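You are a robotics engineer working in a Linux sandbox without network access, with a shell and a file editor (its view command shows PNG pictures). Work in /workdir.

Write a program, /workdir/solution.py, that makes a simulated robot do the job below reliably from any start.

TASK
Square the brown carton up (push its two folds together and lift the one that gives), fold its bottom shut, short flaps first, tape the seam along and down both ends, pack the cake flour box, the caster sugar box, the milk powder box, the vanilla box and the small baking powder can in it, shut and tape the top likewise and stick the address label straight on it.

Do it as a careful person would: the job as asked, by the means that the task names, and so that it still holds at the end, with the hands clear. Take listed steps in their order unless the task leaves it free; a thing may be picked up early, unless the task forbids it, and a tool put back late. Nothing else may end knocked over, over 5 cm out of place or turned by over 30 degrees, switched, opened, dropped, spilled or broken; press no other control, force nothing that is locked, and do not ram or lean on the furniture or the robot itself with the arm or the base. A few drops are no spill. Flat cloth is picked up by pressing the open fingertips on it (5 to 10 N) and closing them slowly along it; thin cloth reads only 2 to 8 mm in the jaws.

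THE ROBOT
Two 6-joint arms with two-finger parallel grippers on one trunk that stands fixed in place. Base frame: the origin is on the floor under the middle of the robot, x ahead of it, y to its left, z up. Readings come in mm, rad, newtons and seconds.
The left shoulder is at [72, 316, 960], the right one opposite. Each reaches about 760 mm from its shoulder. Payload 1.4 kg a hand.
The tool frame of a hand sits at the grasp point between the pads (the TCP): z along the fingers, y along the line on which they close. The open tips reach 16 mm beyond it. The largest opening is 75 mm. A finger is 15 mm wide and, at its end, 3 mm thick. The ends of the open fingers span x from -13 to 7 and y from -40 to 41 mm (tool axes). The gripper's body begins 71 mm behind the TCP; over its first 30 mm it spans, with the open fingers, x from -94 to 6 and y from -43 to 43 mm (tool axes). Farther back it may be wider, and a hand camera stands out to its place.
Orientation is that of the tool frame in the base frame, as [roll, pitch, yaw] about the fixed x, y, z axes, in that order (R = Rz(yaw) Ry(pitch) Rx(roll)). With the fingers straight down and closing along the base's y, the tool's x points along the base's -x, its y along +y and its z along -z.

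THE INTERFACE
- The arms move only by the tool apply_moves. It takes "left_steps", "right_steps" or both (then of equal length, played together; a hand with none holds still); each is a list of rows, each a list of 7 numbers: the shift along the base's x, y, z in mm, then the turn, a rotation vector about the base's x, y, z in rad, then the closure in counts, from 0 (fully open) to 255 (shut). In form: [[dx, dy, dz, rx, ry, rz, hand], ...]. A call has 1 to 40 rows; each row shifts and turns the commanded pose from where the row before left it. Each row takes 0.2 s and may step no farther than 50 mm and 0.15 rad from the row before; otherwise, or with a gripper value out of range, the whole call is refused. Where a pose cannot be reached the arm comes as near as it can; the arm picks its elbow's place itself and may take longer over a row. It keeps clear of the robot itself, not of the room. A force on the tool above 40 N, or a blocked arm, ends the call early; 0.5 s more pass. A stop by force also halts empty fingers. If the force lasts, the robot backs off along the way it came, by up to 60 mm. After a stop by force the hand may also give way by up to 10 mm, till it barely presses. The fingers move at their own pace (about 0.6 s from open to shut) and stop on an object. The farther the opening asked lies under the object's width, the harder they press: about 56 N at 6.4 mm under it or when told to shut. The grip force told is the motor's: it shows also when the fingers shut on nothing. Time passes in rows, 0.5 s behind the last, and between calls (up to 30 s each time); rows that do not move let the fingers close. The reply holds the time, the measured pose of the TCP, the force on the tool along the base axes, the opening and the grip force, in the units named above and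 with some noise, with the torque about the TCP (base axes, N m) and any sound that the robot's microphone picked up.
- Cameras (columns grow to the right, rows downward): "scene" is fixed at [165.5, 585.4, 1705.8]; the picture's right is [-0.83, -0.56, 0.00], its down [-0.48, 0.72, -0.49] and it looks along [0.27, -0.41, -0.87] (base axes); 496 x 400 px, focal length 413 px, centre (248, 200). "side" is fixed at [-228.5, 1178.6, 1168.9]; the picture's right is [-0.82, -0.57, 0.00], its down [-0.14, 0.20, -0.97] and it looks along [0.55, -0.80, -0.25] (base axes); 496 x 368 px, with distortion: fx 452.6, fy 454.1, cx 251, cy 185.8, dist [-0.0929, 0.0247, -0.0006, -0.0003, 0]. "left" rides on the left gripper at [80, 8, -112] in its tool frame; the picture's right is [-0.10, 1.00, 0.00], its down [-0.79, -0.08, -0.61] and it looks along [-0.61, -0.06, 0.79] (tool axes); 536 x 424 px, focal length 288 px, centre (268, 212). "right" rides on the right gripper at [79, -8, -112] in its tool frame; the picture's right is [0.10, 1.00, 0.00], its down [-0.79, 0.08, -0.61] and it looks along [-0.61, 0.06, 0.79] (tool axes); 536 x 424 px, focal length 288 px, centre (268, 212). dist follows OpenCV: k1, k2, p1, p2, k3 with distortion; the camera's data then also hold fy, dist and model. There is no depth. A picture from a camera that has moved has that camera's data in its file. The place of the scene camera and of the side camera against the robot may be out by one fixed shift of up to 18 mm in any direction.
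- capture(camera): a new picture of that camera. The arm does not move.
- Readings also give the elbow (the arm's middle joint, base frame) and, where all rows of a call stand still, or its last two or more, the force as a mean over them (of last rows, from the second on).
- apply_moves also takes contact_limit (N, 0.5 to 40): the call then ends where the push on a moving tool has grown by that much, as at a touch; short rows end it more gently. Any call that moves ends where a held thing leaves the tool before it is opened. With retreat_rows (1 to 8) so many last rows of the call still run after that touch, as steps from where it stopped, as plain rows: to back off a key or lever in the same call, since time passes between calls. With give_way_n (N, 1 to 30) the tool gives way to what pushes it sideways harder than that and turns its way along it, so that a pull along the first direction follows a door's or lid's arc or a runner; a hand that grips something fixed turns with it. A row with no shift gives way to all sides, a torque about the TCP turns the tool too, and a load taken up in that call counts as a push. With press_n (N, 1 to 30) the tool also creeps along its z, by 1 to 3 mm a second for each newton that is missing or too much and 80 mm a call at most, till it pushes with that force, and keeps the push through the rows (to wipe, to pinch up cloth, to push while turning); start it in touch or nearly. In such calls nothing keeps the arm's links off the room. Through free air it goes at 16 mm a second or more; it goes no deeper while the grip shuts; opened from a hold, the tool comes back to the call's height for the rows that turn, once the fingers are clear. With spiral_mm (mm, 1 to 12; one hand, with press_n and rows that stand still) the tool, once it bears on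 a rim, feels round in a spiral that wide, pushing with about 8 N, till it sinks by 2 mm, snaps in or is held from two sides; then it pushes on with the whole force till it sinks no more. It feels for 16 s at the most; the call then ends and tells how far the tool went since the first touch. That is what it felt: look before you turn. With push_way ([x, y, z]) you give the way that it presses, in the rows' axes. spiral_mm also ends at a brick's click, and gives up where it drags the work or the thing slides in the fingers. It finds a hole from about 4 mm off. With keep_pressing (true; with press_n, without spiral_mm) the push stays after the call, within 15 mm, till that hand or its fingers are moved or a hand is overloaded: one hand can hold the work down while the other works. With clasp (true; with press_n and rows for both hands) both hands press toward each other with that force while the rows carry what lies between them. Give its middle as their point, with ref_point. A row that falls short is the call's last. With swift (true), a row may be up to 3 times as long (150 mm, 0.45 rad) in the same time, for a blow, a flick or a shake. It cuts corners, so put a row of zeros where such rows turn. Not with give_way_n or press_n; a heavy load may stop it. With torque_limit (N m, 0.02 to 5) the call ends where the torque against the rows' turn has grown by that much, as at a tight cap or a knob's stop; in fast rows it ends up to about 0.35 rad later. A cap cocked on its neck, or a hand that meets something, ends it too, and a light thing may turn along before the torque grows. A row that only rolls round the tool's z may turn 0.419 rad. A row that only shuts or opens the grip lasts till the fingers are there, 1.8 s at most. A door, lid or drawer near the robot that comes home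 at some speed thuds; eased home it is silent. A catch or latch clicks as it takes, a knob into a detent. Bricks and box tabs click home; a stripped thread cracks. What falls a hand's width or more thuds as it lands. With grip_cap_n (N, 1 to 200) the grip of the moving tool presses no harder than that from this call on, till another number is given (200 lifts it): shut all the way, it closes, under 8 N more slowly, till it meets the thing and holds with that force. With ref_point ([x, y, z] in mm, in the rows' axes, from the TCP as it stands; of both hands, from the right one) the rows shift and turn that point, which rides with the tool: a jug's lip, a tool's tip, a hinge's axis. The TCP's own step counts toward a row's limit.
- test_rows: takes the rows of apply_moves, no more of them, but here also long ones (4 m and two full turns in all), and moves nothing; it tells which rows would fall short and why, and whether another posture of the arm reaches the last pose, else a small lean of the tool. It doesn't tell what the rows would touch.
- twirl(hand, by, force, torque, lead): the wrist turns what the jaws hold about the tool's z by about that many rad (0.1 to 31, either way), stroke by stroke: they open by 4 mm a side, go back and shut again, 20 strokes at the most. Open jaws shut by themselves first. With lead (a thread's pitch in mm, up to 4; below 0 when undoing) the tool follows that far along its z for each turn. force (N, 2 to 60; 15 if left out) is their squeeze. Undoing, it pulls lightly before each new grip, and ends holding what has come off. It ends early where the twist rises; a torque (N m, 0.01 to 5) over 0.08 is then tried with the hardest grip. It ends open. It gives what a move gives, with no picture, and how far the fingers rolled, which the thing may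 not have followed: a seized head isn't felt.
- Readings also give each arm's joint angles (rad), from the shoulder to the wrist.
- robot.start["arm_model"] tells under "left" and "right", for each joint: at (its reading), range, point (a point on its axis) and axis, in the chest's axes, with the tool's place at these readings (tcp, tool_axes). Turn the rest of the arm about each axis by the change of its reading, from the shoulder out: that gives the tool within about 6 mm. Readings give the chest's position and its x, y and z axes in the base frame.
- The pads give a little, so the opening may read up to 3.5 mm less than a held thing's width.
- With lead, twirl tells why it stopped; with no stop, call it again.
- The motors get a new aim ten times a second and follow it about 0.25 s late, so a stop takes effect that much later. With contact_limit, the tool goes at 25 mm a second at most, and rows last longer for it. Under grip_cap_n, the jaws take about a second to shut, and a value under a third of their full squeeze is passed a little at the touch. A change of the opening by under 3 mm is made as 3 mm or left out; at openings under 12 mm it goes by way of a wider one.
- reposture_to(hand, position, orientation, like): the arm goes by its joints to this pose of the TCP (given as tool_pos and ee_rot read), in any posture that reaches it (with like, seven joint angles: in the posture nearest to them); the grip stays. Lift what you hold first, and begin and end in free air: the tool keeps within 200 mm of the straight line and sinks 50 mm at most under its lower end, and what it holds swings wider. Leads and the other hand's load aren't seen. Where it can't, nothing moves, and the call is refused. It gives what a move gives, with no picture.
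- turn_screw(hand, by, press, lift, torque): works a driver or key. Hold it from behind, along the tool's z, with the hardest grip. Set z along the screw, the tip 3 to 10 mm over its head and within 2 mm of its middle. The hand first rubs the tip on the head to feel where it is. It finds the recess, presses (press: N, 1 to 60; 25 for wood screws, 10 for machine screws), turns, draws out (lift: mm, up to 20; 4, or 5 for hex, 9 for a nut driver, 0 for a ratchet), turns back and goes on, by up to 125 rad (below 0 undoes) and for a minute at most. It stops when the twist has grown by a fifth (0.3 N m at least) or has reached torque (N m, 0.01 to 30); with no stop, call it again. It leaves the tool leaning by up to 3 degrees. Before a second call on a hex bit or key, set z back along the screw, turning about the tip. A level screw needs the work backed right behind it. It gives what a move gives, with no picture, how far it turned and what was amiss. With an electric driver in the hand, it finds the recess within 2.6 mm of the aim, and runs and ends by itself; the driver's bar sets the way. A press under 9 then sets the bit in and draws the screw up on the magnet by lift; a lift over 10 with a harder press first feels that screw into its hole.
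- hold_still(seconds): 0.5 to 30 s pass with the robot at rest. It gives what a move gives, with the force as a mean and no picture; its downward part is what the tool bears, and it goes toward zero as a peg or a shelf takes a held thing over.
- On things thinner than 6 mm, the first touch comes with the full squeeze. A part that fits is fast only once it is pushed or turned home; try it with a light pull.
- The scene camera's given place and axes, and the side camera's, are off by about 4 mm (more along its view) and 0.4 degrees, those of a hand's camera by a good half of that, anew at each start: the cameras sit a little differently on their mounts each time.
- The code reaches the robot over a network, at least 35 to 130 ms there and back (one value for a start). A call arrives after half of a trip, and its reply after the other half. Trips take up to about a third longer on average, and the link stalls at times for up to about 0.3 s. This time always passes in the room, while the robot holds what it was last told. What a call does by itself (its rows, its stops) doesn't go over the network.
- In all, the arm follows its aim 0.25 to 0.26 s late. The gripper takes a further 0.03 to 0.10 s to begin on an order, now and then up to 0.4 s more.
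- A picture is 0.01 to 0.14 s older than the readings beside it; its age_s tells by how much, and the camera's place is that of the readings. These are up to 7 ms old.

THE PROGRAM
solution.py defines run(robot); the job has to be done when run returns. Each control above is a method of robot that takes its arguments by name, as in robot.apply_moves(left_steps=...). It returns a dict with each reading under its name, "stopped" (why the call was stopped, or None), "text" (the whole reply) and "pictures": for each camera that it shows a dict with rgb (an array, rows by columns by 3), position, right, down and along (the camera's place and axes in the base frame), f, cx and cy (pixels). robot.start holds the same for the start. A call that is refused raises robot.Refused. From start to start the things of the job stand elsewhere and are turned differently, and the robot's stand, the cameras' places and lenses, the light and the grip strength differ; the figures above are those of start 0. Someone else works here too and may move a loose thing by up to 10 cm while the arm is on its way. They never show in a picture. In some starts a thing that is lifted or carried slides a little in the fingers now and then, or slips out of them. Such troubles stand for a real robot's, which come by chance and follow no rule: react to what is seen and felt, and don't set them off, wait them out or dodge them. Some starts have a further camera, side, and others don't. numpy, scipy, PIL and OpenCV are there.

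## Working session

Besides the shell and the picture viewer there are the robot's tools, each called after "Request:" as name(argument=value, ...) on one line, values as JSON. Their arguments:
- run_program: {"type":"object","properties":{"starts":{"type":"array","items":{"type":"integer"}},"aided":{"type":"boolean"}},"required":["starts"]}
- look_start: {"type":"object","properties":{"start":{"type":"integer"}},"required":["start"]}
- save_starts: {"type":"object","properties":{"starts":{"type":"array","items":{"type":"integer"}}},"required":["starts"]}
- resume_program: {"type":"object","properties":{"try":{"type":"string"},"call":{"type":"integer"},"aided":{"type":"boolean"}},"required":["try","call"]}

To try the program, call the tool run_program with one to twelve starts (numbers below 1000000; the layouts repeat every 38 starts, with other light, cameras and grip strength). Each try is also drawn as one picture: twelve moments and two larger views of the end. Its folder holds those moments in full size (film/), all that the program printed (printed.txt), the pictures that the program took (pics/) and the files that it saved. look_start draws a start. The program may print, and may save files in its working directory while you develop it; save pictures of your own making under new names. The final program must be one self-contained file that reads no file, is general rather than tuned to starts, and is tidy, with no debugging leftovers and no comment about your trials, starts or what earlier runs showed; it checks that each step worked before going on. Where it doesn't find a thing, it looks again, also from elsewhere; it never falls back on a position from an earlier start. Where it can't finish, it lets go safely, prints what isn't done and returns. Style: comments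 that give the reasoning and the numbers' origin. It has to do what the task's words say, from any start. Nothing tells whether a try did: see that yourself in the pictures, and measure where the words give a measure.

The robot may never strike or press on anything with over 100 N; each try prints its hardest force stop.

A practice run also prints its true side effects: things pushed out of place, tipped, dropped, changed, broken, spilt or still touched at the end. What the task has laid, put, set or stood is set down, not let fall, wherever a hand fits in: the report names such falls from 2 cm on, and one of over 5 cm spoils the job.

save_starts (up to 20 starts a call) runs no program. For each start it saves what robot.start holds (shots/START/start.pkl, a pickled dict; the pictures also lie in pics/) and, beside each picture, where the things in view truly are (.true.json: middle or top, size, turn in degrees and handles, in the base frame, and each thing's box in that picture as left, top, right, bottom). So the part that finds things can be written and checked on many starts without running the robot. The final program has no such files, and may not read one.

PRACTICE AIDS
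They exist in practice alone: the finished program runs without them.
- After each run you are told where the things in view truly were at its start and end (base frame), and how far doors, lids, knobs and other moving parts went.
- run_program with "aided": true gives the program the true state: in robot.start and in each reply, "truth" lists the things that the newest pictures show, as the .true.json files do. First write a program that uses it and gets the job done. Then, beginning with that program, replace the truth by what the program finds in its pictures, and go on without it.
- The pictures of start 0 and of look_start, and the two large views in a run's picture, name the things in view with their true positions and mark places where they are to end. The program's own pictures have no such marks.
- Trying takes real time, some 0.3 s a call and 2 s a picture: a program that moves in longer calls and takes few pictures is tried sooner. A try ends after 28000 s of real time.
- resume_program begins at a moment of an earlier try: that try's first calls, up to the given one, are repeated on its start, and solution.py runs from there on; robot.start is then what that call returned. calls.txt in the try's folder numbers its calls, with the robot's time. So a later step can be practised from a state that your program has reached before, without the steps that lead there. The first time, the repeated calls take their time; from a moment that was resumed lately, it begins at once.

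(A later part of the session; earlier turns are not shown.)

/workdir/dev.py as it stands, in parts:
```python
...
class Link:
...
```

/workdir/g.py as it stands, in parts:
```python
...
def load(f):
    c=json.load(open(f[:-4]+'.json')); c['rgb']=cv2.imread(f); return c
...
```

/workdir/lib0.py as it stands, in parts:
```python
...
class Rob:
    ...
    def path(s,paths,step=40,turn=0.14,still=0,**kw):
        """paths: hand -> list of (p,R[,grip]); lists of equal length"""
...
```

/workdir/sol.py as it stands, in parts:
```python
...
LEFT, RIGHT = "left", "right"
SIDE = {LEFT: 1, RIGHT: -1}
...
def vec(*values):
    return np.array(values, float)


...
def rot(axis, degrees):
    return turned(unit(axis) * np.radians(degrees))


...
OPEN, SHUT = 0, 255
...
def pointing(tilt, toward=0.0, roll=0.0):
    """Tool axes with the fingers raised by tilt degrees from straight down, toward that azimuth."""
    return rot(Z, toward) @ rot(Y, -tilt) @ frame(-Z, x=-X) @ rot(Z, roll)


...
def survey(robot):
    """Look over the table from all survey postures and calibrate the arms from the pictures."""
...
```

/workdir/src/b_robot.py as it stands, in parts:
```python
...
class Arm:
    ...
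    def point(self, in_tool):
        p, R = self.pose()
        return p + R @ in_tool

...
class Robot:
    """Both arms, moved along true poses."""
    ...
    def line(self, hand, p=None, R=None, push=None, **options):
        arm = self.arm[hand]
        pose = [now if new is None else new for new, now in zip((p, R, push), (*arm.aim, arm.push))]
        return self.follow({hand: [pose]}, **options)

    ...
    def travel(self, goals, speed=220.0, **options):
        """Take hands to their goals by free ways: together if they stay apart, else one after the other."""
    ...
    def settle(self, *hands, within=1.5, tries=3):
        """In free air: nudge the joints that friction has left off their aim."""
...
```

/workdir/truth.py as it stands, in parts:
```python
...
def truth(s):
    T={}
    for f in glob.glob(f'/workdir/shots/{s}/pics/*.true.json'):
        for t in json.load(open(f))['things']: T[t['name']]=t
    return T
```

```bash
cd /workdir; cat ex2.py mock.py build.py truth.py solution.py mv.py crop.py last.py
```

```text
from ex import *
import truth
def azimuth(v): return np.degrees(np.arctan2(v[1],v[0]))
TURNS=[pointing(t,a,k) for t in (0,15,30,45,60) for a in (range(0,360,30) if t else [0]) for k in range(0,360,30)]
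TIP=np.array([(x,y,16.) for x in (-13,7) for y in (-3,3)])
def poke_pose(p,normal,R): return p-R@TIP[np.argmin(TIP@(normal@R))],R
def poke_plan(r,h,spots,others=None):
    # spots: (point, outward normal, carton boxes)
    fixed=r.room.boxes(but=('carton',)); total=None; steps=[]
    for p,n,boxes in spots:
        found=[]
        for R in TURNS:
            if R[:,2]@n>0.1: continue
            P=poke_pose(p,n,R); q,room=joints_for(h,*P)
            if room<.12: continue
            B=arm_balls(h,q,0); far=np.linalg.norm(B[:,:3]-p,axis=1); B[:,3]+=np.minimum(.12*far,16); B=B[far>26]
            gap=gaps(B,boxes+fixed).min()
            if gap>0 and (others is None or apartness(arm_balls(h,q,0),others)>30): found.append((P,q,60*max(0,.4-room)+6*max(0,4-gap)))
        if not found: raise Trouble(f'no way for the {h} fingers to {np.round(p)}')
        Q,cost=np.array([f[1] for f in found])*JOINT_LEVER,np.array([f[2] for f in found])
        if total is None: total,before=cost,None
        else:
            M=total[None]+(cdist(Q,last)/20)**2; before=M.argmin(1); total=M.min(1)+cost
        steps.append((found,before)); last=Q
    k=total.argmin(); way=[]
    for found,before in steps[::-1]:
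        way.insert(0,found[k][0]); k=before[k] if before is not None else None
    return way
def turn_round(r,c,az,goal):
    left=(az-azimuth(c.R[:,0]))%180; left+=180*(left<90)
    while left>8:
        a=azimuth(c.R[:,0]); c=yaw_stroke(r,c,left,goal); left-=(azimuth(c.R[:,0])-a+90)%360-90
    return relabel(c,1)
def yaw_stroke(r,c,most,goal):
    best=(0,)
    for w in WALLS:
        m,n,_,wd=c.wall(w); d=m+3.5*n+cross(Z,n)*(wd/2-22)+22*Z-c.p; lo,hi=(-130,-28) if w in SIDE else (-120,-2)
        if lo<azimuth(d) and min(most,hi-azimuth(d))>best[0]: best=(min(most,hi-azimuth(d)),d,n)
    deg,d,n=best; ts=np.linspace(0,1,int(abs(deg)/14)+2)
    cs=[moved(c,rot(Z,deg*t),c.p,t*(vec(*goal,c.p[2])-c.p)) for t in ts]; ways={}; ns={}
    for h in SIDE:
        F=rot(Z,90+90*SIDE[h]); ns[h]=[rot(Z,deg*t)@F@n for t in ts]
        ways[h]=poke_plan(r,h,[(k.p+rot(Z,deg*t)@F@d,m,k.boxes()) for t,k,m in zip(ts,cs,ns[h])])
        r.arm[h].grip=SHUT
    off=lambda i,g,z=0:{h:(ways[h][i][0]+g*ns[h][i]+z*Z,ways[h][i][1]) for h in SIDE}
    r.travel(off(0,20)); r.settle(*SIDE,tries=1)
    r.follow({h:ways[h]+[off(-1,20)[h]] for h in SIDE},speed=70,wait=1)
    return see(r,cs[-1],'turned %d'%deg)
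def strip(r,c,hold,to=113):
    g=Long(c,BOTTOM); az=azimuth(g.along); al=g.along; L=r.arm[LEFT]
    side=[0]; G=lambda s,z,psi,fs=0,fz=0:(*gun_tool(hold,g.top+s*al+z*Z+side[0]*g.out,az,psi),fs*al+fz*Z)
    H=L.aim; down=L.push; brace=lambda f:(*H,down-f*al)
    r.travel({RIGHT:G(-150,-48,-35)[:2]}); r.settle(RIGHT,tries=2)
    r.follow({RIGHT:[G(-125,-48,-35),G(-125,-48,-35,6)],LEFT:[brace(0),brace(3)]},speed=40,wait=2); tellgun(r,g,'wall')
    r.follow({RIGHT:[G(-125,-12,-35,6,.5)]},speed=40,wait=1); tellgun(r,g,'up')
    r.follow({RIGHT:[G(-127,-12,-35),G(-138,0,-30),G(-132,26,-15),G(-100,28,5)],LEFT:[brace(0)]*4},speed=60,wait=1); r.settle(RIGHT,tries=1); see(r,c,'over')
    r.follow({RIGHT:[G(-100,10,5)]},speed=40,wait=1); tellgun(r,g,'touch')
    r.follow({RIGHT:[G(-100,14,5,0,-5)]},speed=40,wait=1); tellgun(r,g,'top')
    def onward(s):
        R=r.arm[RIGHT]; side[0]-=.7*(R.point(R.touch)-g.top)@g.out
        r.follow({RIGHT:[G(s,14,10,1,-5)]},speed=60,wait=1); tellgun(r,g,'s%d'%s)
    onward(-60); onward(-15)
    p,R=L.aim; r.follow({LEFT:[(p,R,0*Z),(p+40*Z+40*al,R)]},speed=100); r.travel({LEFT:PARK[LEFT]}); see(r,c,'left off')
    onward(to-8)
    r.follow({RIGHT:[G(to-8,16,10),G(to-8,50,0),G(to-20,115,-20)]},speed=100,wait=1); return see(r,c,'taped')
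PARK={LEFT:(vec(330,500,990),pointing(20,10)),RIGHT:(vec(330,-440,990),pointing(20,-10))}
def put_gun(r,G,hold):
    a=r.arm[RIGHT]; R=G[1]@hold[1].T; p=G[0]-R@hold[0]
    r.travel({RIGHT:(p+60*Z,R)}); r.line(RIGHT,p+14*Z,wait=1); r.settle(RIGHT,tries=2); show(r,RIGHT,'over board')
    r.line(RIGHT,p-2*Z,speed=40,wait=1); show(r,RIGHT,'down'); a.load=(0,0*Z)
    r.line(RIGHT,p,speed=40,wait=1); r.grip({RIGHT:jaws(50)},wait=3); a.held=None; r.shift(RIGHT,90*Z)
    G2=gun_truth(r); r.room.things['gun']=gun_boxes(*G2); print('gun',G2[0],azimuth(G2[1][:,0]),'meant',G[0],azimuth(G[1][:,0])); return G2

def take_gun(r,G,ga=-42,deep=6):
    P=grasp_pose(G,1,0,ga); P=(P[0]-deep*Z,P[1]); take(r,P); p,R=r.arm[RIGHT].pose(); hold=R.T@(G[0]-p),R.T@G[1]; print('hold',hold[0])
    r.grip({RIGHT:SHUT},wait=2); true_hold(r,hold,'gripped'); gun_in_hand(r,hold); r.shift(RIGHT,70*Z,speed=60,wait=2); show(r,RIGHT,'lifted')
    if __debug__: hold=true_hold(r,hold,'lifted')
    gun_in_hand(r,hold); return hold
def press_on(r,c,off=85,lean=35,F=17):
    L=r.arm[LEFT]; L.touch=vec(7,0,16); L.grip=jaws(56); A=lambda z:astride(c,BOTTOM,LEFT,off,z,lean)
    r.travel({LEFT:A(30)}); r.settle(LEFT,tries=1); r.follow({LEFT:[A(0),(*A(0),-F/2*Z),(*A(0),-F*Z)]},speed=50,wait=2); show(r,LEFT,'pressing')
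def pivot_poses(G,along,gap,lean=38,twist=12):
    out={}
    for h,s in SIDE.items():
        R=rot(Z,-s*twist)@leaning(h,along,lean,20 if s>0 else 34); out[h]=poke_pose(G+s*(113.5+gap)*along,s*along,R)
    return out
def turn_over(r,c,goal,az,F=5):
    g=Long(c,BOTTOM); al=g.along; G=c.p-42*Z-4*g.out; P=lambda G,gap=-3:pivot_poses(G,al,gap)
    for h in SIDE: r.arm[h].grip=SHUT
    r.travel(P(G,24)); r.settle(*SIDE,tries=2)
    both(r,[P(G,-5)],speed=40,wait=1); a,b=tips(r); print('meet',a,b,(a-b)@al)
    for h in SIDE: r.arm[h].push=-SIDE[h]*F*al+.6*Z
    both(r,[P(G)],speed=40,wait=2); print('clasp',tips(r)); see(r,c,'clasp')
    E=vec(*goal,740+101)+12*g.out; at=lambda t,u,z:(G+t*(E-G))*[1,1,0]+(740+z)*Z+u*g.out
    def turned_by(th,p): return moved(c,rot(Z,az-azimuth(g.along))@rot(g.along,th),G,p-G)
    both(r,[P(at(0,8,112))],speed=40); both(r,[P(at(.3,0,140))],speed=14); al=rot(Z,az)@X; P=lambda G,gap=-3:pivot_poses(G,al,gap)
    both(r,[{h:(*Q,-SIDE[h]*F*al+.6*Z) for h,Q in P(at(.6,-15,170)).items()}],speed=14,wait=8); see(r,turned_by(160,at(.6,-15,170)),'high')
    for t,u,z,th in ((1,-22,140,160),(1,-10,118,170),(1,0,99,180)):
        both(r,[P(at(t,u,z))],speed=25,wait=2); d=see(r,turned_by(th,at(t,u,z)),'z%d'%z); print(tips(r))
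    for h in SIDE: r.arm[h].push=0*Z
    both(r,[P(at(1,0,101),0),P(at(1,0,101),25)],speed=50,wait=1)
    return relabel(see(r,d,'over'),2)
def splay(r,c,deep=-62,hold=6):
    g=Long(c,BOTTOM)
    def P(phi,gap=0,up=0):
        o={}
        for h in SIDE:
            way,n=c.flap(BOTTOM,h,phi); R=leaning(h,g.along,np.interp(phi,(-110,0),(20,-8)),12 if h==LEFT else 26)
            o[h]=poke_pose(c.hinge(BOTTOM,h)+56*way-gap*n+up*Z-(0 if h==LEFT else 15)*g.out,-n,R)
        return o
    r.travel(P(0,24,50)); r.settle(*SIDE,tries=1); both(r,[P(0,20)],speed=100)
    both(r,[P(f) for f in np.linspace(0,deep,8)],speed=90,wait=2); d=see(r,c,'splayed')
    r.link.hold_still(seconds=hold); both(r,[P(f) for f in np.linspace(deep,-25,3)[1:]]+[P(-25,25,30)],speed=90,wait=2)
    return see(r,d,'rest')
GOODS={'cake flour box':((110,55,40),-45,36,0),'caster sugar box':((90,50,35),-35,-37,0),'milk powder box':((70,45,30),59,-40,0),'vanilla box':((75,30,28),60,40,0),'small baking powder can':((50,50,40),-10,38,40)}
def place_plan(r,c,name,packed):
    size,s,y,z=GOODS[name]; g=Long(c,BOTTOM); best=(-99,); boxes=c.boxes()+packed
    for lean,pitch,off in product((10,12,14,18),range(-25,11,5),(0,) if 'can' in name else (0,12,22)):
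        Q=rot(g.along,-np.sign(y)*lean); B=Q@np.column_stack([g.along,-g.out,Z]); edge=vec(0,np.sign(y)*size[1]/2,-size[2]/2)
        mid=c.p*[1,1,0]+s*g.along+y*g.out+(747+z+size[2]/2)*Z; mid=mid+(B@np.eye(3))@(-edge)+Q.T@B@edge
        T=rot(Y,pitch*-1)@frame(-Z,x=X); hold=(vec(off,0,size[2]/2-1),T); p,R=mid+B@hold[0],B@T
        if min(joints_for(LEFT,p+k*B[:,2],R)[1] for k in (0,185-z))<.08: continue
        gap=min(gaps(arm_balls(LEFT,joints_for(LEFT,p+k*B[:,2],R)[0],size[1]+6),boxes).min() for k in (0,25,50,80,110))
        score=min(gap,8)-.1*off-.05*lean-.03*abs(pitch)
        if score>best[0]: best=(score,gap,lean,pitch,off,hold,(p,R),B[:,2])
    print(name,'gap,lean,pitch,off',np.round(best[1:5],1)); return best[5:]
def pack(r,c,name,packed):
    L=r.arm[LEFT]; size,s,y,z=GOODS[name]; g=Long(c,BOTTOM); hold,P,up=place_plan(r,c,name,packed)
    t=truth.truth(36)[name]; m=vec(*t['centre'])-SHIFT; B=rot(Z,t['yaw']); B=B@rot(Z,180*(B[0,0]>0)); p,R=m+B@hold[0],B@hold[1]
    L.grip=jaws(min(75,size[1]+22)); r.travel({LEFT:(p+60*Z,R)}); r.line(LEFT,p+32*Z,wait=1); r.settle(LEFT,tries=2); r.line(LEFT,p,speed=60,wait=1)
    r.grip({LEFT:SHUT},wait=6,grip_cap_n=16); show(r,LEFT,'gripped'); r.room.things.pop(name)
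    box=Box(0*Z,np.eye(3),size).corners(); L.held=np.column_stack([(box-hold[0])@hold[1],np.full(8,4)]); L.load=(size[0]*size[1]*size[2]/170000,-hold[0]@hold[1])
    r.shift(LEFT,60*Z,speed=100); r.travel({LEFT:(P[0]+(185-z)*up,P[1])}); r.settle(LEFT,tries=1); T=peek(r,('scene','left')); print('over',T.get(name))
    r.line(LEFT,P[0]+25*up,speed=90,wait=1); r.settle(LEFT,tries=1); show(r,LEFT,'low')
    r.line(LEFT,P[0]-1*up,speed=40,wait=1); show(r,LEFT,'down'); peek(r,('left',)); L.load=(0,0*Z); L.held=None
    r.grip({LEFT:jaws(size[1]+9)},wait=3); r.line(LEFT,P[0]+(175-z)*up,speed=100,wait=1); T=peek(r,('scene','left'))
    d=see(r,c,'packed'); t=T.get(name)
    if t: print('  at',np.array([g.along,g.out,Z])@(vec(*t['centre'])-SHIFT-d.p*[1,1,0]),t['yaw'],t['tilt'])
    packed.append(Box(c.p*[1,1,0]+s*g.along+y*g.out+(747+z+size[2]/2)*Z,np.column_stack([g.along,-g.out,Z]),size)); return d
def short2(r,c,deep):
    g=Long(c,BOTTOM)
    def P(f,gap=0,frm={h:c.flaps[BOTTOM,h] for h in SIDE}):
        o={}
        for h in SIDE:
            phi=np.interp(f,(0,90,166),(frm[h],90,deep[h])); way,n=c.flap(BOTTOM,h,phi)
            o[h]=tip_at(c.hinge(BOTTOM,h)+56*way+(3.5+gap)*n-20*g.out,leaning(h,g.along,np.interp(phi,(-25,0,90,150,170),(42,36,24,2,-8)),np.interp(phi,(45,120),(22 if h==LEFT else 30,10))),CT[h])
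        return o
    for h in SIDE: r.arm[h].grip=SHUT
    r.travel(P(0,22)); r.settle(*SIDE,tries=1)
    both(r,[P(f) for f in np.linspace(0,166,10)],speed=90,wait=2); d=see(r,c,'deep'); r.link.hold_still(seconds=9)
    both(r,[P(f) for f in np.linspace(166,80,5)[1:]]+[P(80,30)],speed=90,wait=2); return see(r,d,'rest')
def crease(r,c,w,lean,most,F=5,held=None):
    a=r.arm[LEFT]; P=lambda f:end_pinch(c,(BOTTOM,w),LEFT,f,lean,1,off=98,r0=55); f0=c.flaps[BOTTOM,w]
    top=max(f for f in range(0,most+1,2) if all(a.room(P(g))>.06 for g in range(0,f+1,6)) and a.room(P(f))>.06)
    a.grip=jaws(32); a.touch=0*Z; r.travel({LEFT:back(P(f0),55)}); r.line(LEFT,*back(P(f0),45),wait=1); r.settle(LEFT,tries=2)
    r.line(LEFT,*P(f0),speed=70,wait=1); r.grip({LEFT:SHUT},wait=5,grip_cap_n=200); print('w',a.width,'top',top)
    r.follow({LEFT:[(*P(f0),-F*Z)]+[P(f) for f in np.linspace(f0,34,5)[1:]]},speed=60,wait=1); d=see(r,c,'mid'); show(r,LEFT)
    assert not __debug__ or d.flaps[BOTTOM,w]>20
    if held: r.follow({RIGHT:held},speed=100); r.travel({RIGHT:PARK[RIGHT]}); d=see(r,c,'sole off')
    r.follow({LEFT:[P(f) for f in np.linspace(34,top,5)[1:]]},speed=60,wait=1); d=see(r,c,'top'); show(r,LEFT)
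    r.link.hold_still(seconds=5); rest=.58*top
    r.follow({LEFT:[P((top+rest)/2),(*P(rest),0*Z)]},speed=70); r.grip({LEFT:jaws(30)},wait=3); r.line(LEFT,*back(P(rest),50),wait=1)
    return see(r,d,'rest')
def flatten(r,c,off=55,twist=15,lean=15):
    g=Long(c,BOTTOM); L=r.arm[LEFT]; L.grip=SHUT; L.touch=SOLE; S=lambda z,a:sole(c,BOTTOM,off,z,twist,a,lean,37)
    fn,ff=np.radians([c.flaps[BOTTOM,g.near],c.flaps[BOTTOM,g.far]]); z0,z1=75*np.cos(min(fn,ff)),75*np.cos(max(fn,ff)); a0=75*(np.sin(fn)-np.sin(ff))
    r.travel({LEFT:S(z0+22,a0)}); r.settle(LEFT,tries=1)
    r.line(LEFT,*S(z0-6,a0),-1*Z,speed=40,wait=1); see(r,c,'touch')
    for z,F in ((z1-8,8),(36,13),(18,13),(0,13)):
        r.line(LEFT,*S(z,0),-F*Z,speed=40,wait=1); d=see(r,c,'z%d'%z); show(r,LEFT)
    r.link.hold_still(seconds=9); r.follow({LEFT:[(*S(25,0),-3*Z),(*S(45,0),0*Z),S(75,0)]},speed=70,wait=1); return see(r,d,'rest')
def slide(r,c,goal,az,F=7):
    deg=(az-azimuth(c.R[:,0])+90)%180-90; ts=np.linspace(0,1,4)
    cs=[moved(c,rot(Z,deg*t),c.p,t*(vec(*goal,c.p[2])-c.p)) for t in ts]; ways={}; ns={}
    for h,s in SIDE.items():
        ns[h]=[s*k.R[:,0] for k in cs]
        ways[h]=poke_plan(r,h,[(k.p+113.5*n+5*Z,n,k.boxes()) for k,n in zip(cs,ns[h])]); r.arm[h].grip=SHUT; r.arm[h].touch=vec(-3,0,16)
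    off=lambda i,g,f=0:{h:(ways[h][i][0]+g*ns[h][i],ways[h][i][1],-f*ns[h][i]) for h in SIDE}
    r.travel({h:P[:2] for h,P in off(0,22).items()}); r.settle(*SIDE,tries=1)
    both(r,[off(0,-5)],speed=40,wait=1); both(r,[off(0,-3,F)],speed=40,wait=1); see(r,c,'clasp')
    both(r,[off(i,-3,F) for i in range(1,4)],speed=50,wait=2); see(r,cs[-1],'slid')
    both(r,[off(-1,0),off(-1,22)],speed=50,wait=1); return see(r,cs[-1],'free')

def spread(r,c,deep=-22,F=6,hold=6):
    g=Long(c,BOTTOM); ways={}; ns={}; others=None
    for h,w in ((LEFT,g.far),(RIGHT,g.near)):
        ns[h]=-c.wall(w)[1]; l=np.radians(33); R=rot(cross(Z,ns[h]),-10)@frame(-Z*np.cos(l)-SIDE[h]*g.along*np.sin(l),x=SIDE[h]*g.along)
        ways[h]=[poke_pose(c.hinge(BOTTOM,w)+52*c.flap(BOTTOM,w,phi)[0],ns[h],R) for phi in (c.flaps[BOTTOM,w],deep)]
        r.arm[h].grip=SHUT; r.arm[h].touch=vec(-3,0,16); print(h,[np.round(100*c.R.T@R[:,k]) for p,R in ways[h] for k in (2,0)])
    off=lambda i,g,f=0,z=0:{h:(ways[h][i][0]+g*ns[h]+z*Z,ways[h][i][1],-f*ns[h]) for h in SIDE}
    r.travel({h:P[:2] for h,P in off(0,15,0,45).items()}); r.settle(*SIDE,tries=1)
    both(r,[off(0,15),off(0,6,0),off(1,0,F)],speed=60,wait=2); d=see(r,c,'spread'); print(tips(r)); r.link.hold_still(seconds=hold)
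    both(r,[off(0,4),off(0,8,0,45)],speed=70,wait=1); return see(r,d,'rest')

def hold_shorts(r,c,twist=88,across=31):
    a=r.arm[RIGHT]; a.grip=SHUT; a.touch=SOLE; g=Long(c,BOTTOM)
    def S(z):
        p,R=sole(c,BOTTOM,0,z,twist,0,10,37); return p+across*g.out,R
    r.travel({RIGHT:S(62)}); r.settle(RIGHT,tries=1)
    r.follow({RIGHT:[S(35),(*S(-6),-4*Z)]},speed=60,wait=1); d=see(r,c,'held'); show(r,RIGHT)
    return d,[(*S(10),0*Z),S(95)]
def tell_label(r,tag,cams=('scene','right')):
    t=peek(r,cams).get('address label',{}); p,R=r.arm[RIGHT].pose()
    print(tag,f'#{r.link.n}',t.get('centre'),t.get('size'),t.get('yaw'),t.get('tilt'),t.get('foot_top_z'),'in hand',R.T@(vec(*t['centre'])-SHIFT-p) if t else None,'w',r.arm[RIGHT].width)
def take_label(r,az=30,pitch=30,depth=20):
    l=truth.truth(36)['address label']; p,G=vec(*l['centre'])-SHIFT,rot(Z,l['yaw']+90); a=r.arm[RIGHT]
    R=G@rot(Z,az)@rot(Y,pitch)@frame(X,y=Z); way=G@rot(Z,az)@X; P=p+G@vec(-57+depth,0,1)-R@vec(-3,0,16)
    r.room.things['feeder']=[Box(p*[1,1,0]+784*Z+37*G[:,0],G,(118,120,76)),Box(p,G,(114,76,2))]
    a.grip=jaws(36); r.travel({RIGHT:(P-42*way,R),LEFT:(vec(300,60,1000),pointing(50,-60))}); r.settle(RIGHT,tries=2); tell_label(r,'before',('scene','left','right'))
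    r.line(RIGHT,P,speed=40,wait=1); tell_label(r,'in',('scene','left','right'))
    r.grip({RIGHT:SHUT},wait=5); tell_label(r,'shut',('scene','left','right'))
    r.shift(RIGHT,12*Z-10*way,speed=30,wait=1); tell_label(r,'up12',('scene','left','right'))
    r.shift(RIGHT,40*Z-20*way,speed=40,wait=1); tell_label(r,'up52',('scene','left','right'))
    r.shift(RIGHT,60*Z,speed=60,wait=2); tell_label(r,'up112',('scene','left','right'))
    return G
def lay_label(r,c,skew=23,depth=19):
    a=r.arm[RIGHT]; al=unit(c.R[:,0]*[1,1,0]); al*=np.sign(al[0]); left=cross(Z,al); top=c.p+54*Z; mid=top-36*left; C=np.column_stack([al,left,Z])
    k=np.radians(skew); long=vec(-np.sin(k),0,np.cos(k)); Lh=np.column_stack([long,cross(Y,long),Y])
    def H(s,z,pitch): R=C@rot(Y,pitch)@Lh.T; return mid+s*al+z*Z-R@vec(-3,0,16),R
    s0=-57+depth; cams=('scene','left')
    def tell(tag):
        t=peek(r,cams).get('address label',{}); print(tag,f'#{r.link.n}',C.T@(vec(*t['centre'])-SHIFT-mid) if t else None,'yaw',t.get('yaw',0)+90-azimuth(al),t.get('tilt'),t.get('foot_top_z'),'tip',C.T@(a.point(vec(-3,0,16))-mid),a.force)
    r.travel({LEFT:(vec(380,200,990),pointing(45,-70)),RIGHT:H(s0+18,85,25)}); r.settle(RIGHT,tries=2); tell('over')
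    r.line(RIGHT,*H(s0+16,52,25),speed=40,wait=1); tell('z52')
    r.follow({RIGHT:[H(s0+7,35,25),H(s0+2,20,25)]},speed=30,wait=1); tell('z20')
    r.follow({RIGHT:[H(s0,6,25)]},speed=30,wait=1); tell('z6'); ck(r,'laid',dict(c=c))
    r.grip({RIGHT:jaws(10)},wait=4); tell('open')
    r.line(RIGHT,*H(s0-12,9,25),speed=30,wait=1); tell('back12')
    r.line(RIGHT,*H(s0-40,10,25),speed=30,wait=1); tell('back40')
    r.line(RIGHT,*H(s0-60,50,25),speed=60,wait=1); tell('away'); ck(r,'loose',dict(c=c))
# dry run of solution.py: the arms go exactly where they are aimed; catches reach and python errors
import sys,os,pickle,runpy,traceback,time
sys.path.insert(0,'/workdir')
import dev,sol,numpy as np
from sol import *
st=pickle.load(open('/workdir/shots/36/start.pkl','rb'))
import truth; TR=list(truth.truth(36).values())
l=truth.truth(36)['address label']; TR.append(dict(name='red tape gun',centre=vec(*l['centre'][:2],777)+rot(Z,l['yaw']+90)@vec(89,147,0),yaw=l['yaw']+90))
class Fake:
    start={k:v for k,v in st.items() if not k.endswith('tool_pos')}
    def capture(s,camera): return dict(st,truth=TR,text='')
    def hold_still(s,**k): return dict(text="")
def send(self,rows,**k):
    for h in rows:
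        a=self.arm[h]; a.q=a.reading_for(a.aim); a.read_pose=pose_at(h,a.q); a.width=75*(1-a.grip/255); PATH.append((h,a.aim,a.width))
    ROWS.append(len(rows[h]))
    return True
PATH=[]; ROWS=[]
def ct(r,g,*a,**k): print(k.get('tag')); r.room.things['carton']=g.boxes(); return g
dev.carton_truth=ct; dev.see=lambda r,g,tag='',**k:ct(r,g,tag=tag)
sol.Robot.send=send
_f=sol.Robot.follow
def follow(self,paths,*a,**k):
    worst={}
    for i in range(len(next(iter(paths.values())))):
        B={h:(arm.balls(joints_for(h,*paths[h][i][:2])[0]) if h in paths else arm.balls()) for h,arm in self.arm.items()}
        for h in paths:
            for n,b in self.room.things.items(): worst[h[0]+'|'+n]=min(worst.get(h[0]+'|'+n,99),gaps(B[h],b).min())
        worst['l|r']=min(worst.get('l|r',99),apartness(B[LEFT],B[RIGHT]))
    w={k:round(v) for k,v in worst.items() if v<(12 if 'carton' not in k else 5)}
    if w: print('   near',sys._getframe(1).f_code.co_name,sys._getframe(1).f_lineno,w)
    return _f(self,paths,*a,**k)
sol.Robot.follow=follow
os.makedirs('/tmp/mock',exist_ok=True); os.chdir('/tmp/mock'); out=sys.stdout; t=time.time()
try: runpy.run_path('/workdir/solution.py')['run'](Fake()); print('MOCK OK calls',len(ROWS),'robot s',round(sum(ROWS)*.2+len(ROWS)*.6),'cpu',round(time.time()-t,1),file=out)
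except Exception: print(''.join(traceback.format_exc().splitlines(True)[-14:]),file=out)
if len(sys.argv)>1: print(open('log.txt').read(),file=out)
import glob,sys
src='\n\n'.join(open(f).read().rstrip('\n')+'\n' for f in sorted(glob.glob('/workdir/src/*.py')))
open('/workdir/sol.py','w').write(src)
if len(sys.argv)>1: open('/workdir/solution.py','w').write(src)
import json,glob
def truth(s):
    T={}
    for f in glob.glob(f'/workdir/shots/{s}/pics/*.true.json'):
        for t in json.load(open(f))['things']: T[t['name']]=t
    return T
import sys; sys.path.insert(0,'/workdir')
from ex2 import *
def run(robot):
    r,st=begin(robot,'065','label'); c=st['c']; G=st['G']; r.room.things['gun']=gun_boxes(*G)
    for n in GOODS: r.room.things.pop(n)
    r.arm[RIGHT].held=rod((0,0,20),(-35,-20,90),35,3); c=see(r,c); r.shift(RIGHT,30*Z)
    lay_label(r,c)
import sys,glob,cv2
from montage import montage
# usage: mv.py run cols scale [indices or slice] 
run=sorted(glob.glob(f'runs/{sys.argv[1]}*'))[-1]
f=[x for x in sorted(glob.glob(run+'/pics/*.png')) if '/000_' not in x]
if len(sys.argv)>4: f=eval('f['+sys.argv[4]+']') if ':' in sys.argv[4] else [f[int(i)] for i in sys.argv[4].split(',')]
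ims=[cv2.imread(x)[::-1,::-1].copy() if ('left' in x or 'right' in x) else cv2.imread(x) for x in f]
cv2.imwrite('v/a.png',montage(ims,int(sys.argv[2]),float(sys.argv[3]),[x.split('/')[-1][:-4] for x in f]))
print(len(f))
import sys,glob,cv2,numpy as np
# crop.py scale  file:x0,y0,x1,y1 ...   (hand pics are turned upright first)
s=float(sys.argv[1]); ims=[]
for a in sys.argv[2:]:
    f,b=a.split(':'); f=sorted(glob.glob(f))[-1]; im=cv2.imread(f)
    if f.endswith(('left.png','right.png')): im=im[::-1,::-1]
    x0,y0,x1,y1=map(int,b.split(',')); ims.append(cv2.resize(im[y0:y1,x0:x1],None,fx=s,fy=s,interpolation=cv2.INTER_CUBIC))
H=max(i.shape[0] for i in ims); cv2.imwrite('v/a.png',np.hstack([np.pad(i,((0,H-i.shape[0]),(0,4),(0,0))) for i in ims]))
# last.py cam x0,y0,x1,y1 scale cols idx,idx,...  : crops of the newest run's pictures -> v/a.png
import glob,cv2,numpy as np,sys
d=sorted(glob.glob('runs/*'))[-1]; cam=sys.argv[1]; x0,y0,x1,y1=map(int,sys.argv[2].split(',')); s=float(sys.argv[3]); cols=int(sys.argv[4])
f=[x for x in sorted(glob.glob(d+f'/pics/*{cam}.png')) if '/000_' not in x]; print(len(f))
if len(sys.argv)>5: f=[f[int(i)] for i in sys.argv[5].split(',')]
ims=[]
for x in f:
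    im=cv2.imread(x)
    if x.endswith(('left.png','right.png')): im=im[::-1,::-1]
    im=cv2.resize(im[y0:y1,x0:x1],None,fx=s,fy=s,interpolation=cv2.INTER_CUBIC); cv2.putText(im,x.split('/')[-1][:-4],(4,14),0,.5,(0,255,255)); ims.append(im)
ims+=[ims[0]*0]*(-len(ims)%cols)
cv2.imwrite('v/a.png',np.vstack([np.hstack(ims[i:i+cols]) for i in range(0,len(ims),cols)]))
```

```bash
cd /workdir; cat montage.py; python3 mv.py 009 4 0.75; ls runs/009_start36/pics | head -50
```

```text
import sys, cv2, numpy as np
def montage(files, cols, scale=1.0, labels=None):
    ims=[]
    for i,f in enumerate(files):
        im=cv2.imread(f) if isinstance(f,str) else f
        im=cv2.resize(im,None,fx=scale,fy=scale,interpolation=cv2.INTER_CUBIC if scale>1 else cv2.INTER_AREA)
        lab=labels[i] if labels else (f.split('/')[-1] if isinstance(f,str) else str(i))
        cv2.putText(im,lab,(3,14),cv2.FONT_HERSHEY_SIMPLEX,0.5,(0,255,255),1)
        ims.append(im)
    h=max(i.shape[0] for i in ims); w=max(i.shape[1] for i in ims)
    rows=(len(ims)+cols-1)//cols
    out=np.zeros((rows*h,cols*w,3),np.uint8)
    for i,im in enumerate(ims):
        out[i//cols*h:i//cols*h+im.shape[0], i%cols*w:i%cols*w+im.shape[1]]=im
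    return out
if __name__=='__main__':
    cv2.imwrite(sys.argv[1],montage(sys.argv[4:],int(sys.argv[2]),float(sys.argv[3])))
20
000_left.json
000_left.png
000_right.json
000_right.png
000_scene.json
000_scene.png
000_side.json
000_side.png
003_left.json
003_left.png
004_right.json
004_right.png
006_left.json
006_left.png
007_right.json
007_right.png
010_left.json
010_left.png
011_right.json
011_right.png
013_left.json
013_left.png
014_right.json
014_right.png
017_left.json
017_left.png
018_right.json
018_right.png
020_left.json
020_left.png
021_right.json
021_right.png
024_left.json
024_left.png
025_right.json
025_right.png
027_left.json
027_left.png
028_right.json
028_right.png
035_left.json
035_left.png
040_left.json
040_left.png
046_left.json
046_left.png
050_left.json
050_left.png
```

View /workdir/v/a.png

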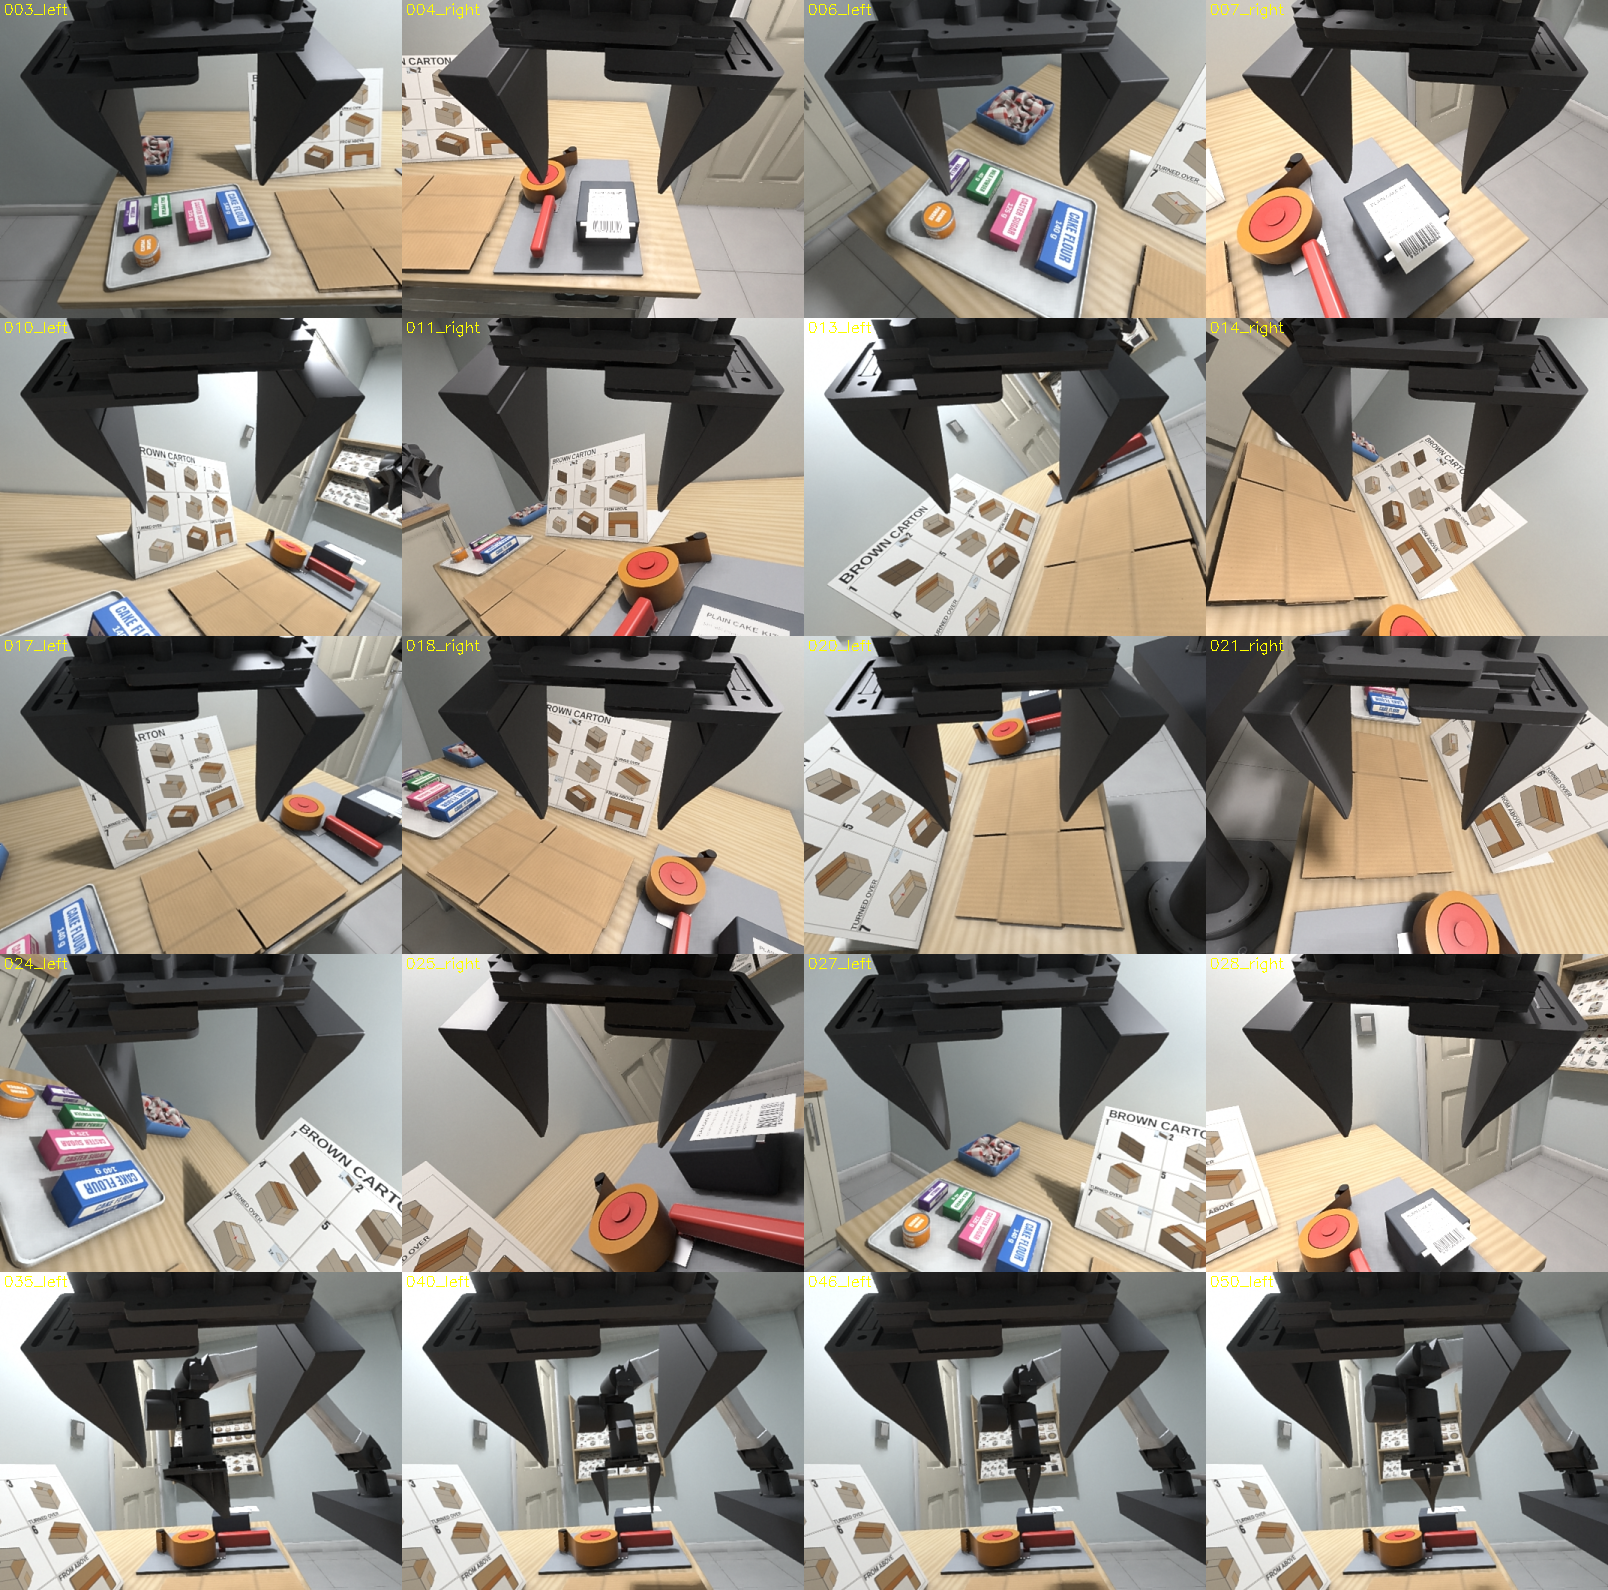

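```bash
cd /workdir; cat > t17.py <<'E'
import pickle,numpy as np,truth
np.set_printoptions(precision=0,suppress=True,linewidth=200)
for n in range(38):
    s=pickle.load(open(f'shots/{n}/start.pkl','rb')); T=truth.truth(n)
    P=s['pictures']
    cam=' '.join(f"{k[0]}{P[k]['rgb'].shape[1]}x{P[k]['rgb'].shape[0]}f{P[k]['f']:.0f}{'D' if 'dist' in P[k] else ''}" for k in ('left','right'))
    g=lambda k:('%4.0f,%4.0f,%4.0f'%(*T[k]['centre'][:2],T[k]['yaw']) if k in T else '      -       ')
    print(n,cam,np.array(s['left_tool_pos']),np.array(s['right_tool_pos']),'|',g('cake flour box'),'|',g('caster sugar box'),'|',g('milk powder box'),'|',g('vanilla box'),'|',g('small baking powder can'))
print(sorted({k for n in range(38) for k in truth.truth(n)}))
print(truth.truth(36)['cake flour box'])
E
python3 t17.py
```

```text
0 l536x424f288 r536x424f288 [ 188.  521. 1014.] [ 306. -378.  962.] |  463, 543,  18 |  489, 463,  18 |  470, 376,  18 |  496, 313,  18 |  579, 376,  18
1 l536x424f288 r536x424f288 [265. 348. 987.] [270.  13. 965.] |  316, 605,   9 |  329, 521,   9 |  296, 438,   9 |  312, 371,   9 |  403, 421,   9
2 l536x424f288 r536x424f288 [341. 202. 964.] [ 317. -102.  964.] |  505, 275, -90 |  420, 275, -90 |  343, 320, -90 |  275, 315, -90 |  310, 217, -90
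3 l536x424f288 r536x424f288 [176. 528. 959.] [ 310. -367.  961.] |  408, 355, 166 |  429, 438, 166 |  492, 501, 166 |  504, 568, 166 |  400, 559, 166
4 l536x424f288 r536x424f288 [218. 509. 959.] [ 293. -406.  961.] |  606, 319, -90 |  521, 318, -90 |  444, 363, -90 |  376, 357, -90 |  412, 260, -90
5 l536x424f288 r536x424f288 [202. 616. 963.] [272.  -3. 964.] |  605, 425, -90 |  520, 425, -90 |  443, 470, -90 |  375, 465, -90 |  410, 367, -90
6 l536x424f288 r536x424f288 [ 336.  283. 1007.] [324. -87. 964.] |  344, 297,  90 |  429, 297,  90 |  506, 252,  90 |  574, 257,  90 |  539, 355,  90
7 l536x424f288 r536x424f288 [305. 430. 963.] [ 315. -350.  959.] |  555, 425, -90 |  470, 425, -90 |  393, 470, -90 |  325, 465, -90 |  360, 367, -90
8 l536x424f288 r536x424f288 [198. 524. 960.] [270.  -3. 965.] |  590, 369, -89 |  505, 368, -89 |  427, 412, -89 |  359, 406, -89 |  396, 308, -89
9 l536x424f288 r536x424f288 [188. 623. 962.] [ 316. -348.  962.] |  444, 370, 179 |  445, 455, 179 |  491, 531, 179 |  487, 599, 179 |  389, 566, 179
10 l536x424f288 r536x424f288 [233. 499. 960.] [322. -88. 964.] |  638, 292, -91 |  553, 293, -91 |  477, 339, -91 |  409, 335, -91 |  443, 237, -91
11 l536x424f288 r536x424f288 [ 302.  448. 1023.] [ 315. -350.  961.] |  539, 420, -89 |  454, 418, -89 |  376, 461, -89 |  308, 454, -89 |  346, 357, -89
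12 l536x424f288 r536x424f288 [372. 216. 964.] [270. -46. 964.] |  555, 275, -90 |  470, 275, -90 |  393, 320, -90 |  325, 315, -90 |  360, 217, -90
13 l536x424f288 r536x424f288 [ 196.  523. 1010.] [268. -37. 964.] |  605, 375, -90 |  520, 375, -90 |  443, 420, -90 |  375, 415, -90 |  410, 317, -90
14 l536x424f288 r536x424f288 [ 171.  538. 1027.] [270.  -1. 964.] |  544, 418, -89 |  459, 416, -89 |  381, 459, -89 |  314, 453, -89 |  351, 355, -89
15 l536x424f288 r536x424f288 [ 158.  536. 1010.] [269.  33. 965.] |  384, 379, 172 |  396, 463, 172 |  452, 533, 172 |  456, 601, 172 |  354, 581, 172
16 l536x424f288 r536x424f288 [186. 622. 962.] [ 316. -348.  955.] |  419, 615, -11 |  403, 531, -11 |  344, 464, -11 |  336, 396, -11 |  439, 412, -11
17 l536x424f288 r536x424f288 [202. 620. 963.] [270.  13. 965.] |  475, 328,-177 |  470, 412,-177 |  510, 492,-177 |  501, 560,-177 |  405, 519,-177
18 l536x424f288 r536x424f288 [319. 432. 964.] [ 316. -346.  961.] |  307, 325,-178 |  304, 410,-178 |  346, 489,-178 |  338, 557,-178 |  242, 518,-178
19 l536x424f288 r536x424f288 [ 294.  266. 1004.] [268. -41. 964.] |  587, 371, -88 |  502, 368, -88 |  423, 411, -88 |  356, 404, -88 |  393, 307, -88
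20 l536x424f288 r536x424f288 [291. 381. 990.] [271.  26. 986.] |  505, 425, -90 |  420, 425, -90 |  343, 470, -90 |  275, 465, -90 |  310, 367, -90
21 l536x424f288 r536x424f288 [189. 519. 960.] [ 306. -381.  961.] |  460, 320, 172 |  471, 404, 172 |  526, 475, 172 |  531, 543, 172 |  429, 521, 172
22 l536x424f288 r536x424f288 [ 288.  386. 1027.] [ 315. -353.  961.] |  328, 282,-177 |  324, 367,-177 |  366, 446,-177 |  357, 514,-177 |  261, 474,-177
23 l536x424f288 r536x424f288 [156. 538. 960.] [268.  25. 965.] |  605, 475, -90 |  520, 475, -90 |  443, 520, -90 |  375, 515, -90 |  410, 417, -90
24 l536x424f288 r536x424f288 [201. 521. 960.] [ 302. -388.  961.] |  555, 325, -90 |  470, 325, -90 |  393, 370, -90 |  325, 365, -90 |  360, 267, -90
25 l536x424f288 r536x424f288 [224. 606. 963.] [270.  17. 965.] |  529, 359, -92 |  444, 362, -92 |  369, 409, -92 |  301, 407, -92 |  333, 308, -92
26 l536x424f288 r536x424f288 [ 188.  532. 1001.] [ 308. -374.  962.] |  480, 303, 174 |  488, 387, 174 |  540, 459, 174 |  542, 528, 174 |  441, 502, 174
27 l536x424f288 r536x424f288 [ 252.  393. 1008.] [267.  41. 965.] |  555, 475, -90 |  470, 475, -90 |  393, 520, -90 |  325, 515, -90 |  360, 417, -90
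28 l536x424f288 r536x424f288 [ 293.  391. 1013.] [ 315. -349.  960.] |  376, 352, 165 |  398, 434, 165 |  461, 497, 165 |  474, 564, 165 |  370, 555, 165
29 l536x424f288 r536x424f288 [ 307.  403. 1013.] [270.  11. 965.] |  532, 420, -80 |  449, 404, -80 |  365, 435, -80 |  299, 418, -80 |  351, 328, -80
30 l536x424f288 r536x424f288 [224. 502. 960.] [ 292. -416.  961.] |  426, 235, 176 |  432, 320, 176 |  483, 394, 176 |  483, 462, 176 |  382, 434, 176
31 l536x424f288 r536x424f288 [334. 254. 963.] [ 296. -401.  961.] |  505, 325, -90 |  420, 325, -90 |  343, 370, -90 |  275, 365, -90 |  310, 267, -90
32 l536x424f288 r536x424f288 [210. 516. 960.] [271. -13. 964.] |  406, 356,  85 |  491, 349,  85 |  564, 298,  85 |  632, 297,  85 |  606, 398,  85
33 l536x424f288 r536x424f288 [306. 439. 963.] [270.  14. 965.] |  364, 406, 176 |  370, 491, 176 |  421, 565, 176 |  420, 633, 176 |  320, 605, 176
34 l536x424f288 r536x424f288 [164. 544. 961.] [270.   0. 965.] |  485, 607,  -9 |  472, 523,  -9 |  416, 454,  -9 |  410, 386,  -9 |  512, 406,  -9
35 l536x424f288 r536x424f288 [ 196.  518. 1013.] [ 304. -388.  960.] |  389, 282,-177 |  384, 367,-177 |  424, 447,-177 |  415, 514,-177 |  319, 474,-177
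36 l536x424f288 r536x424f288 [ 167.  536. 1000.] [268.  42. 965.] |  457, 333,-170 |  442, 417,-170 |  472, 500,-170 |  455, 566,-170 |  365, 514,-170
37 l536x424f288 r536x424f288 [168. 529. 982.] [270.   6. 965.] |  492, 353,-174 |  484, 438,-174 |  521, 519,-174 |  510, 586,-174 |  415, 542,-174
['address label', 'brown carton', 'brown carton back bottom flap', 'brown carton back top flap', 'brown carton back wall', 'brown carton front bottom flap', 'brown carton front top flap', 'brown carton inside', 'brown carton left bottom flap', 'brown carton left top flap', 'brown carton left wall', 'brown carton right bottom flap', 'brown carton right top flap', 'brown carton right wall', 'cake flour box', 'caster sugar box', 'label feeder', 'milk powder box', 'red tape gun', 'small baking powder can', 'tape board', 'vanilla box', 'white goods tray']
{'name': 'cake flour box', 'centre': [457.0, 333.0, 764.0], 'size': [110.0, 55.0, 40.0], 'yaw': -170.0, 'tilt': 0, 'foot_top_z': [744.0, 784.0], 'box': [194, 246, 209, 288]}
```

```bash
cd /workdir; cat > solution.py <<'E'
import sys; sys.path.insert(0,'/workdir')
from dev import *
def run(robot):
    sys.stdout=open('log.txt','w',buffering=1)
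    r=Robot(Link(robot)); T={t['name']:t for t in robot.start['truth']}
    cal=survey(r); print('miss',np.median(cal.miss),len(cal.miss))
    for h in SIDE: print(h,np.degrees(r.arm[h].offset))
    import glob
    for f in glob.glob('view_*.pkl'): T.update(pickle.load(open(f,'rb')).truth)
    c=T['brown carton']; Rc=rot(Z,c['yaw']+90); m=vec(*c['centre']); rec=[]
    for tilt,du in ((20,0),(0,-20)):
        P={h:(m*[1,1,0]+Rc@vec(du,70 if h==LEFT else -140,747),pointing(tilt+(12 if m[0]>500 else 0),-SIDE[h]*35)) for h in SIDE}
        at=lambda h,z:(P[h][0]+z*Z-P[h][1]@vec(7,0,16),P[h][1])
        for h in SIDE:
            a=r.arm[h]; a.grip=SHUT
            try:
                r.travel({h:at(h,60)}); r.settle(h,tries=1); r.line(h,*at(h,25),speed=60,wait=1)
                for z in (-6,-12):
                    r.line(h,*at(h,z),speed=40,wait=2); low=min(a.point(vec(x,y,16))[2] for x in (-13,7) for y in (-3,3))
                    print(h,tilt,z,'tip',a.point(vec(7,0,16)),'low %.1f'%low,a.force); rec.append((h,z,a.q,a.force))
                r.line(h,*at(h,80)); r.travel({h:(vec(300,SIDE[h]*380,1000),pointing(20,0))})
            except Trouble as e: print(e)
    pickle.dump((rec,T),open('touch.pkl','wb'))
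E
```

```text
(no output)
```

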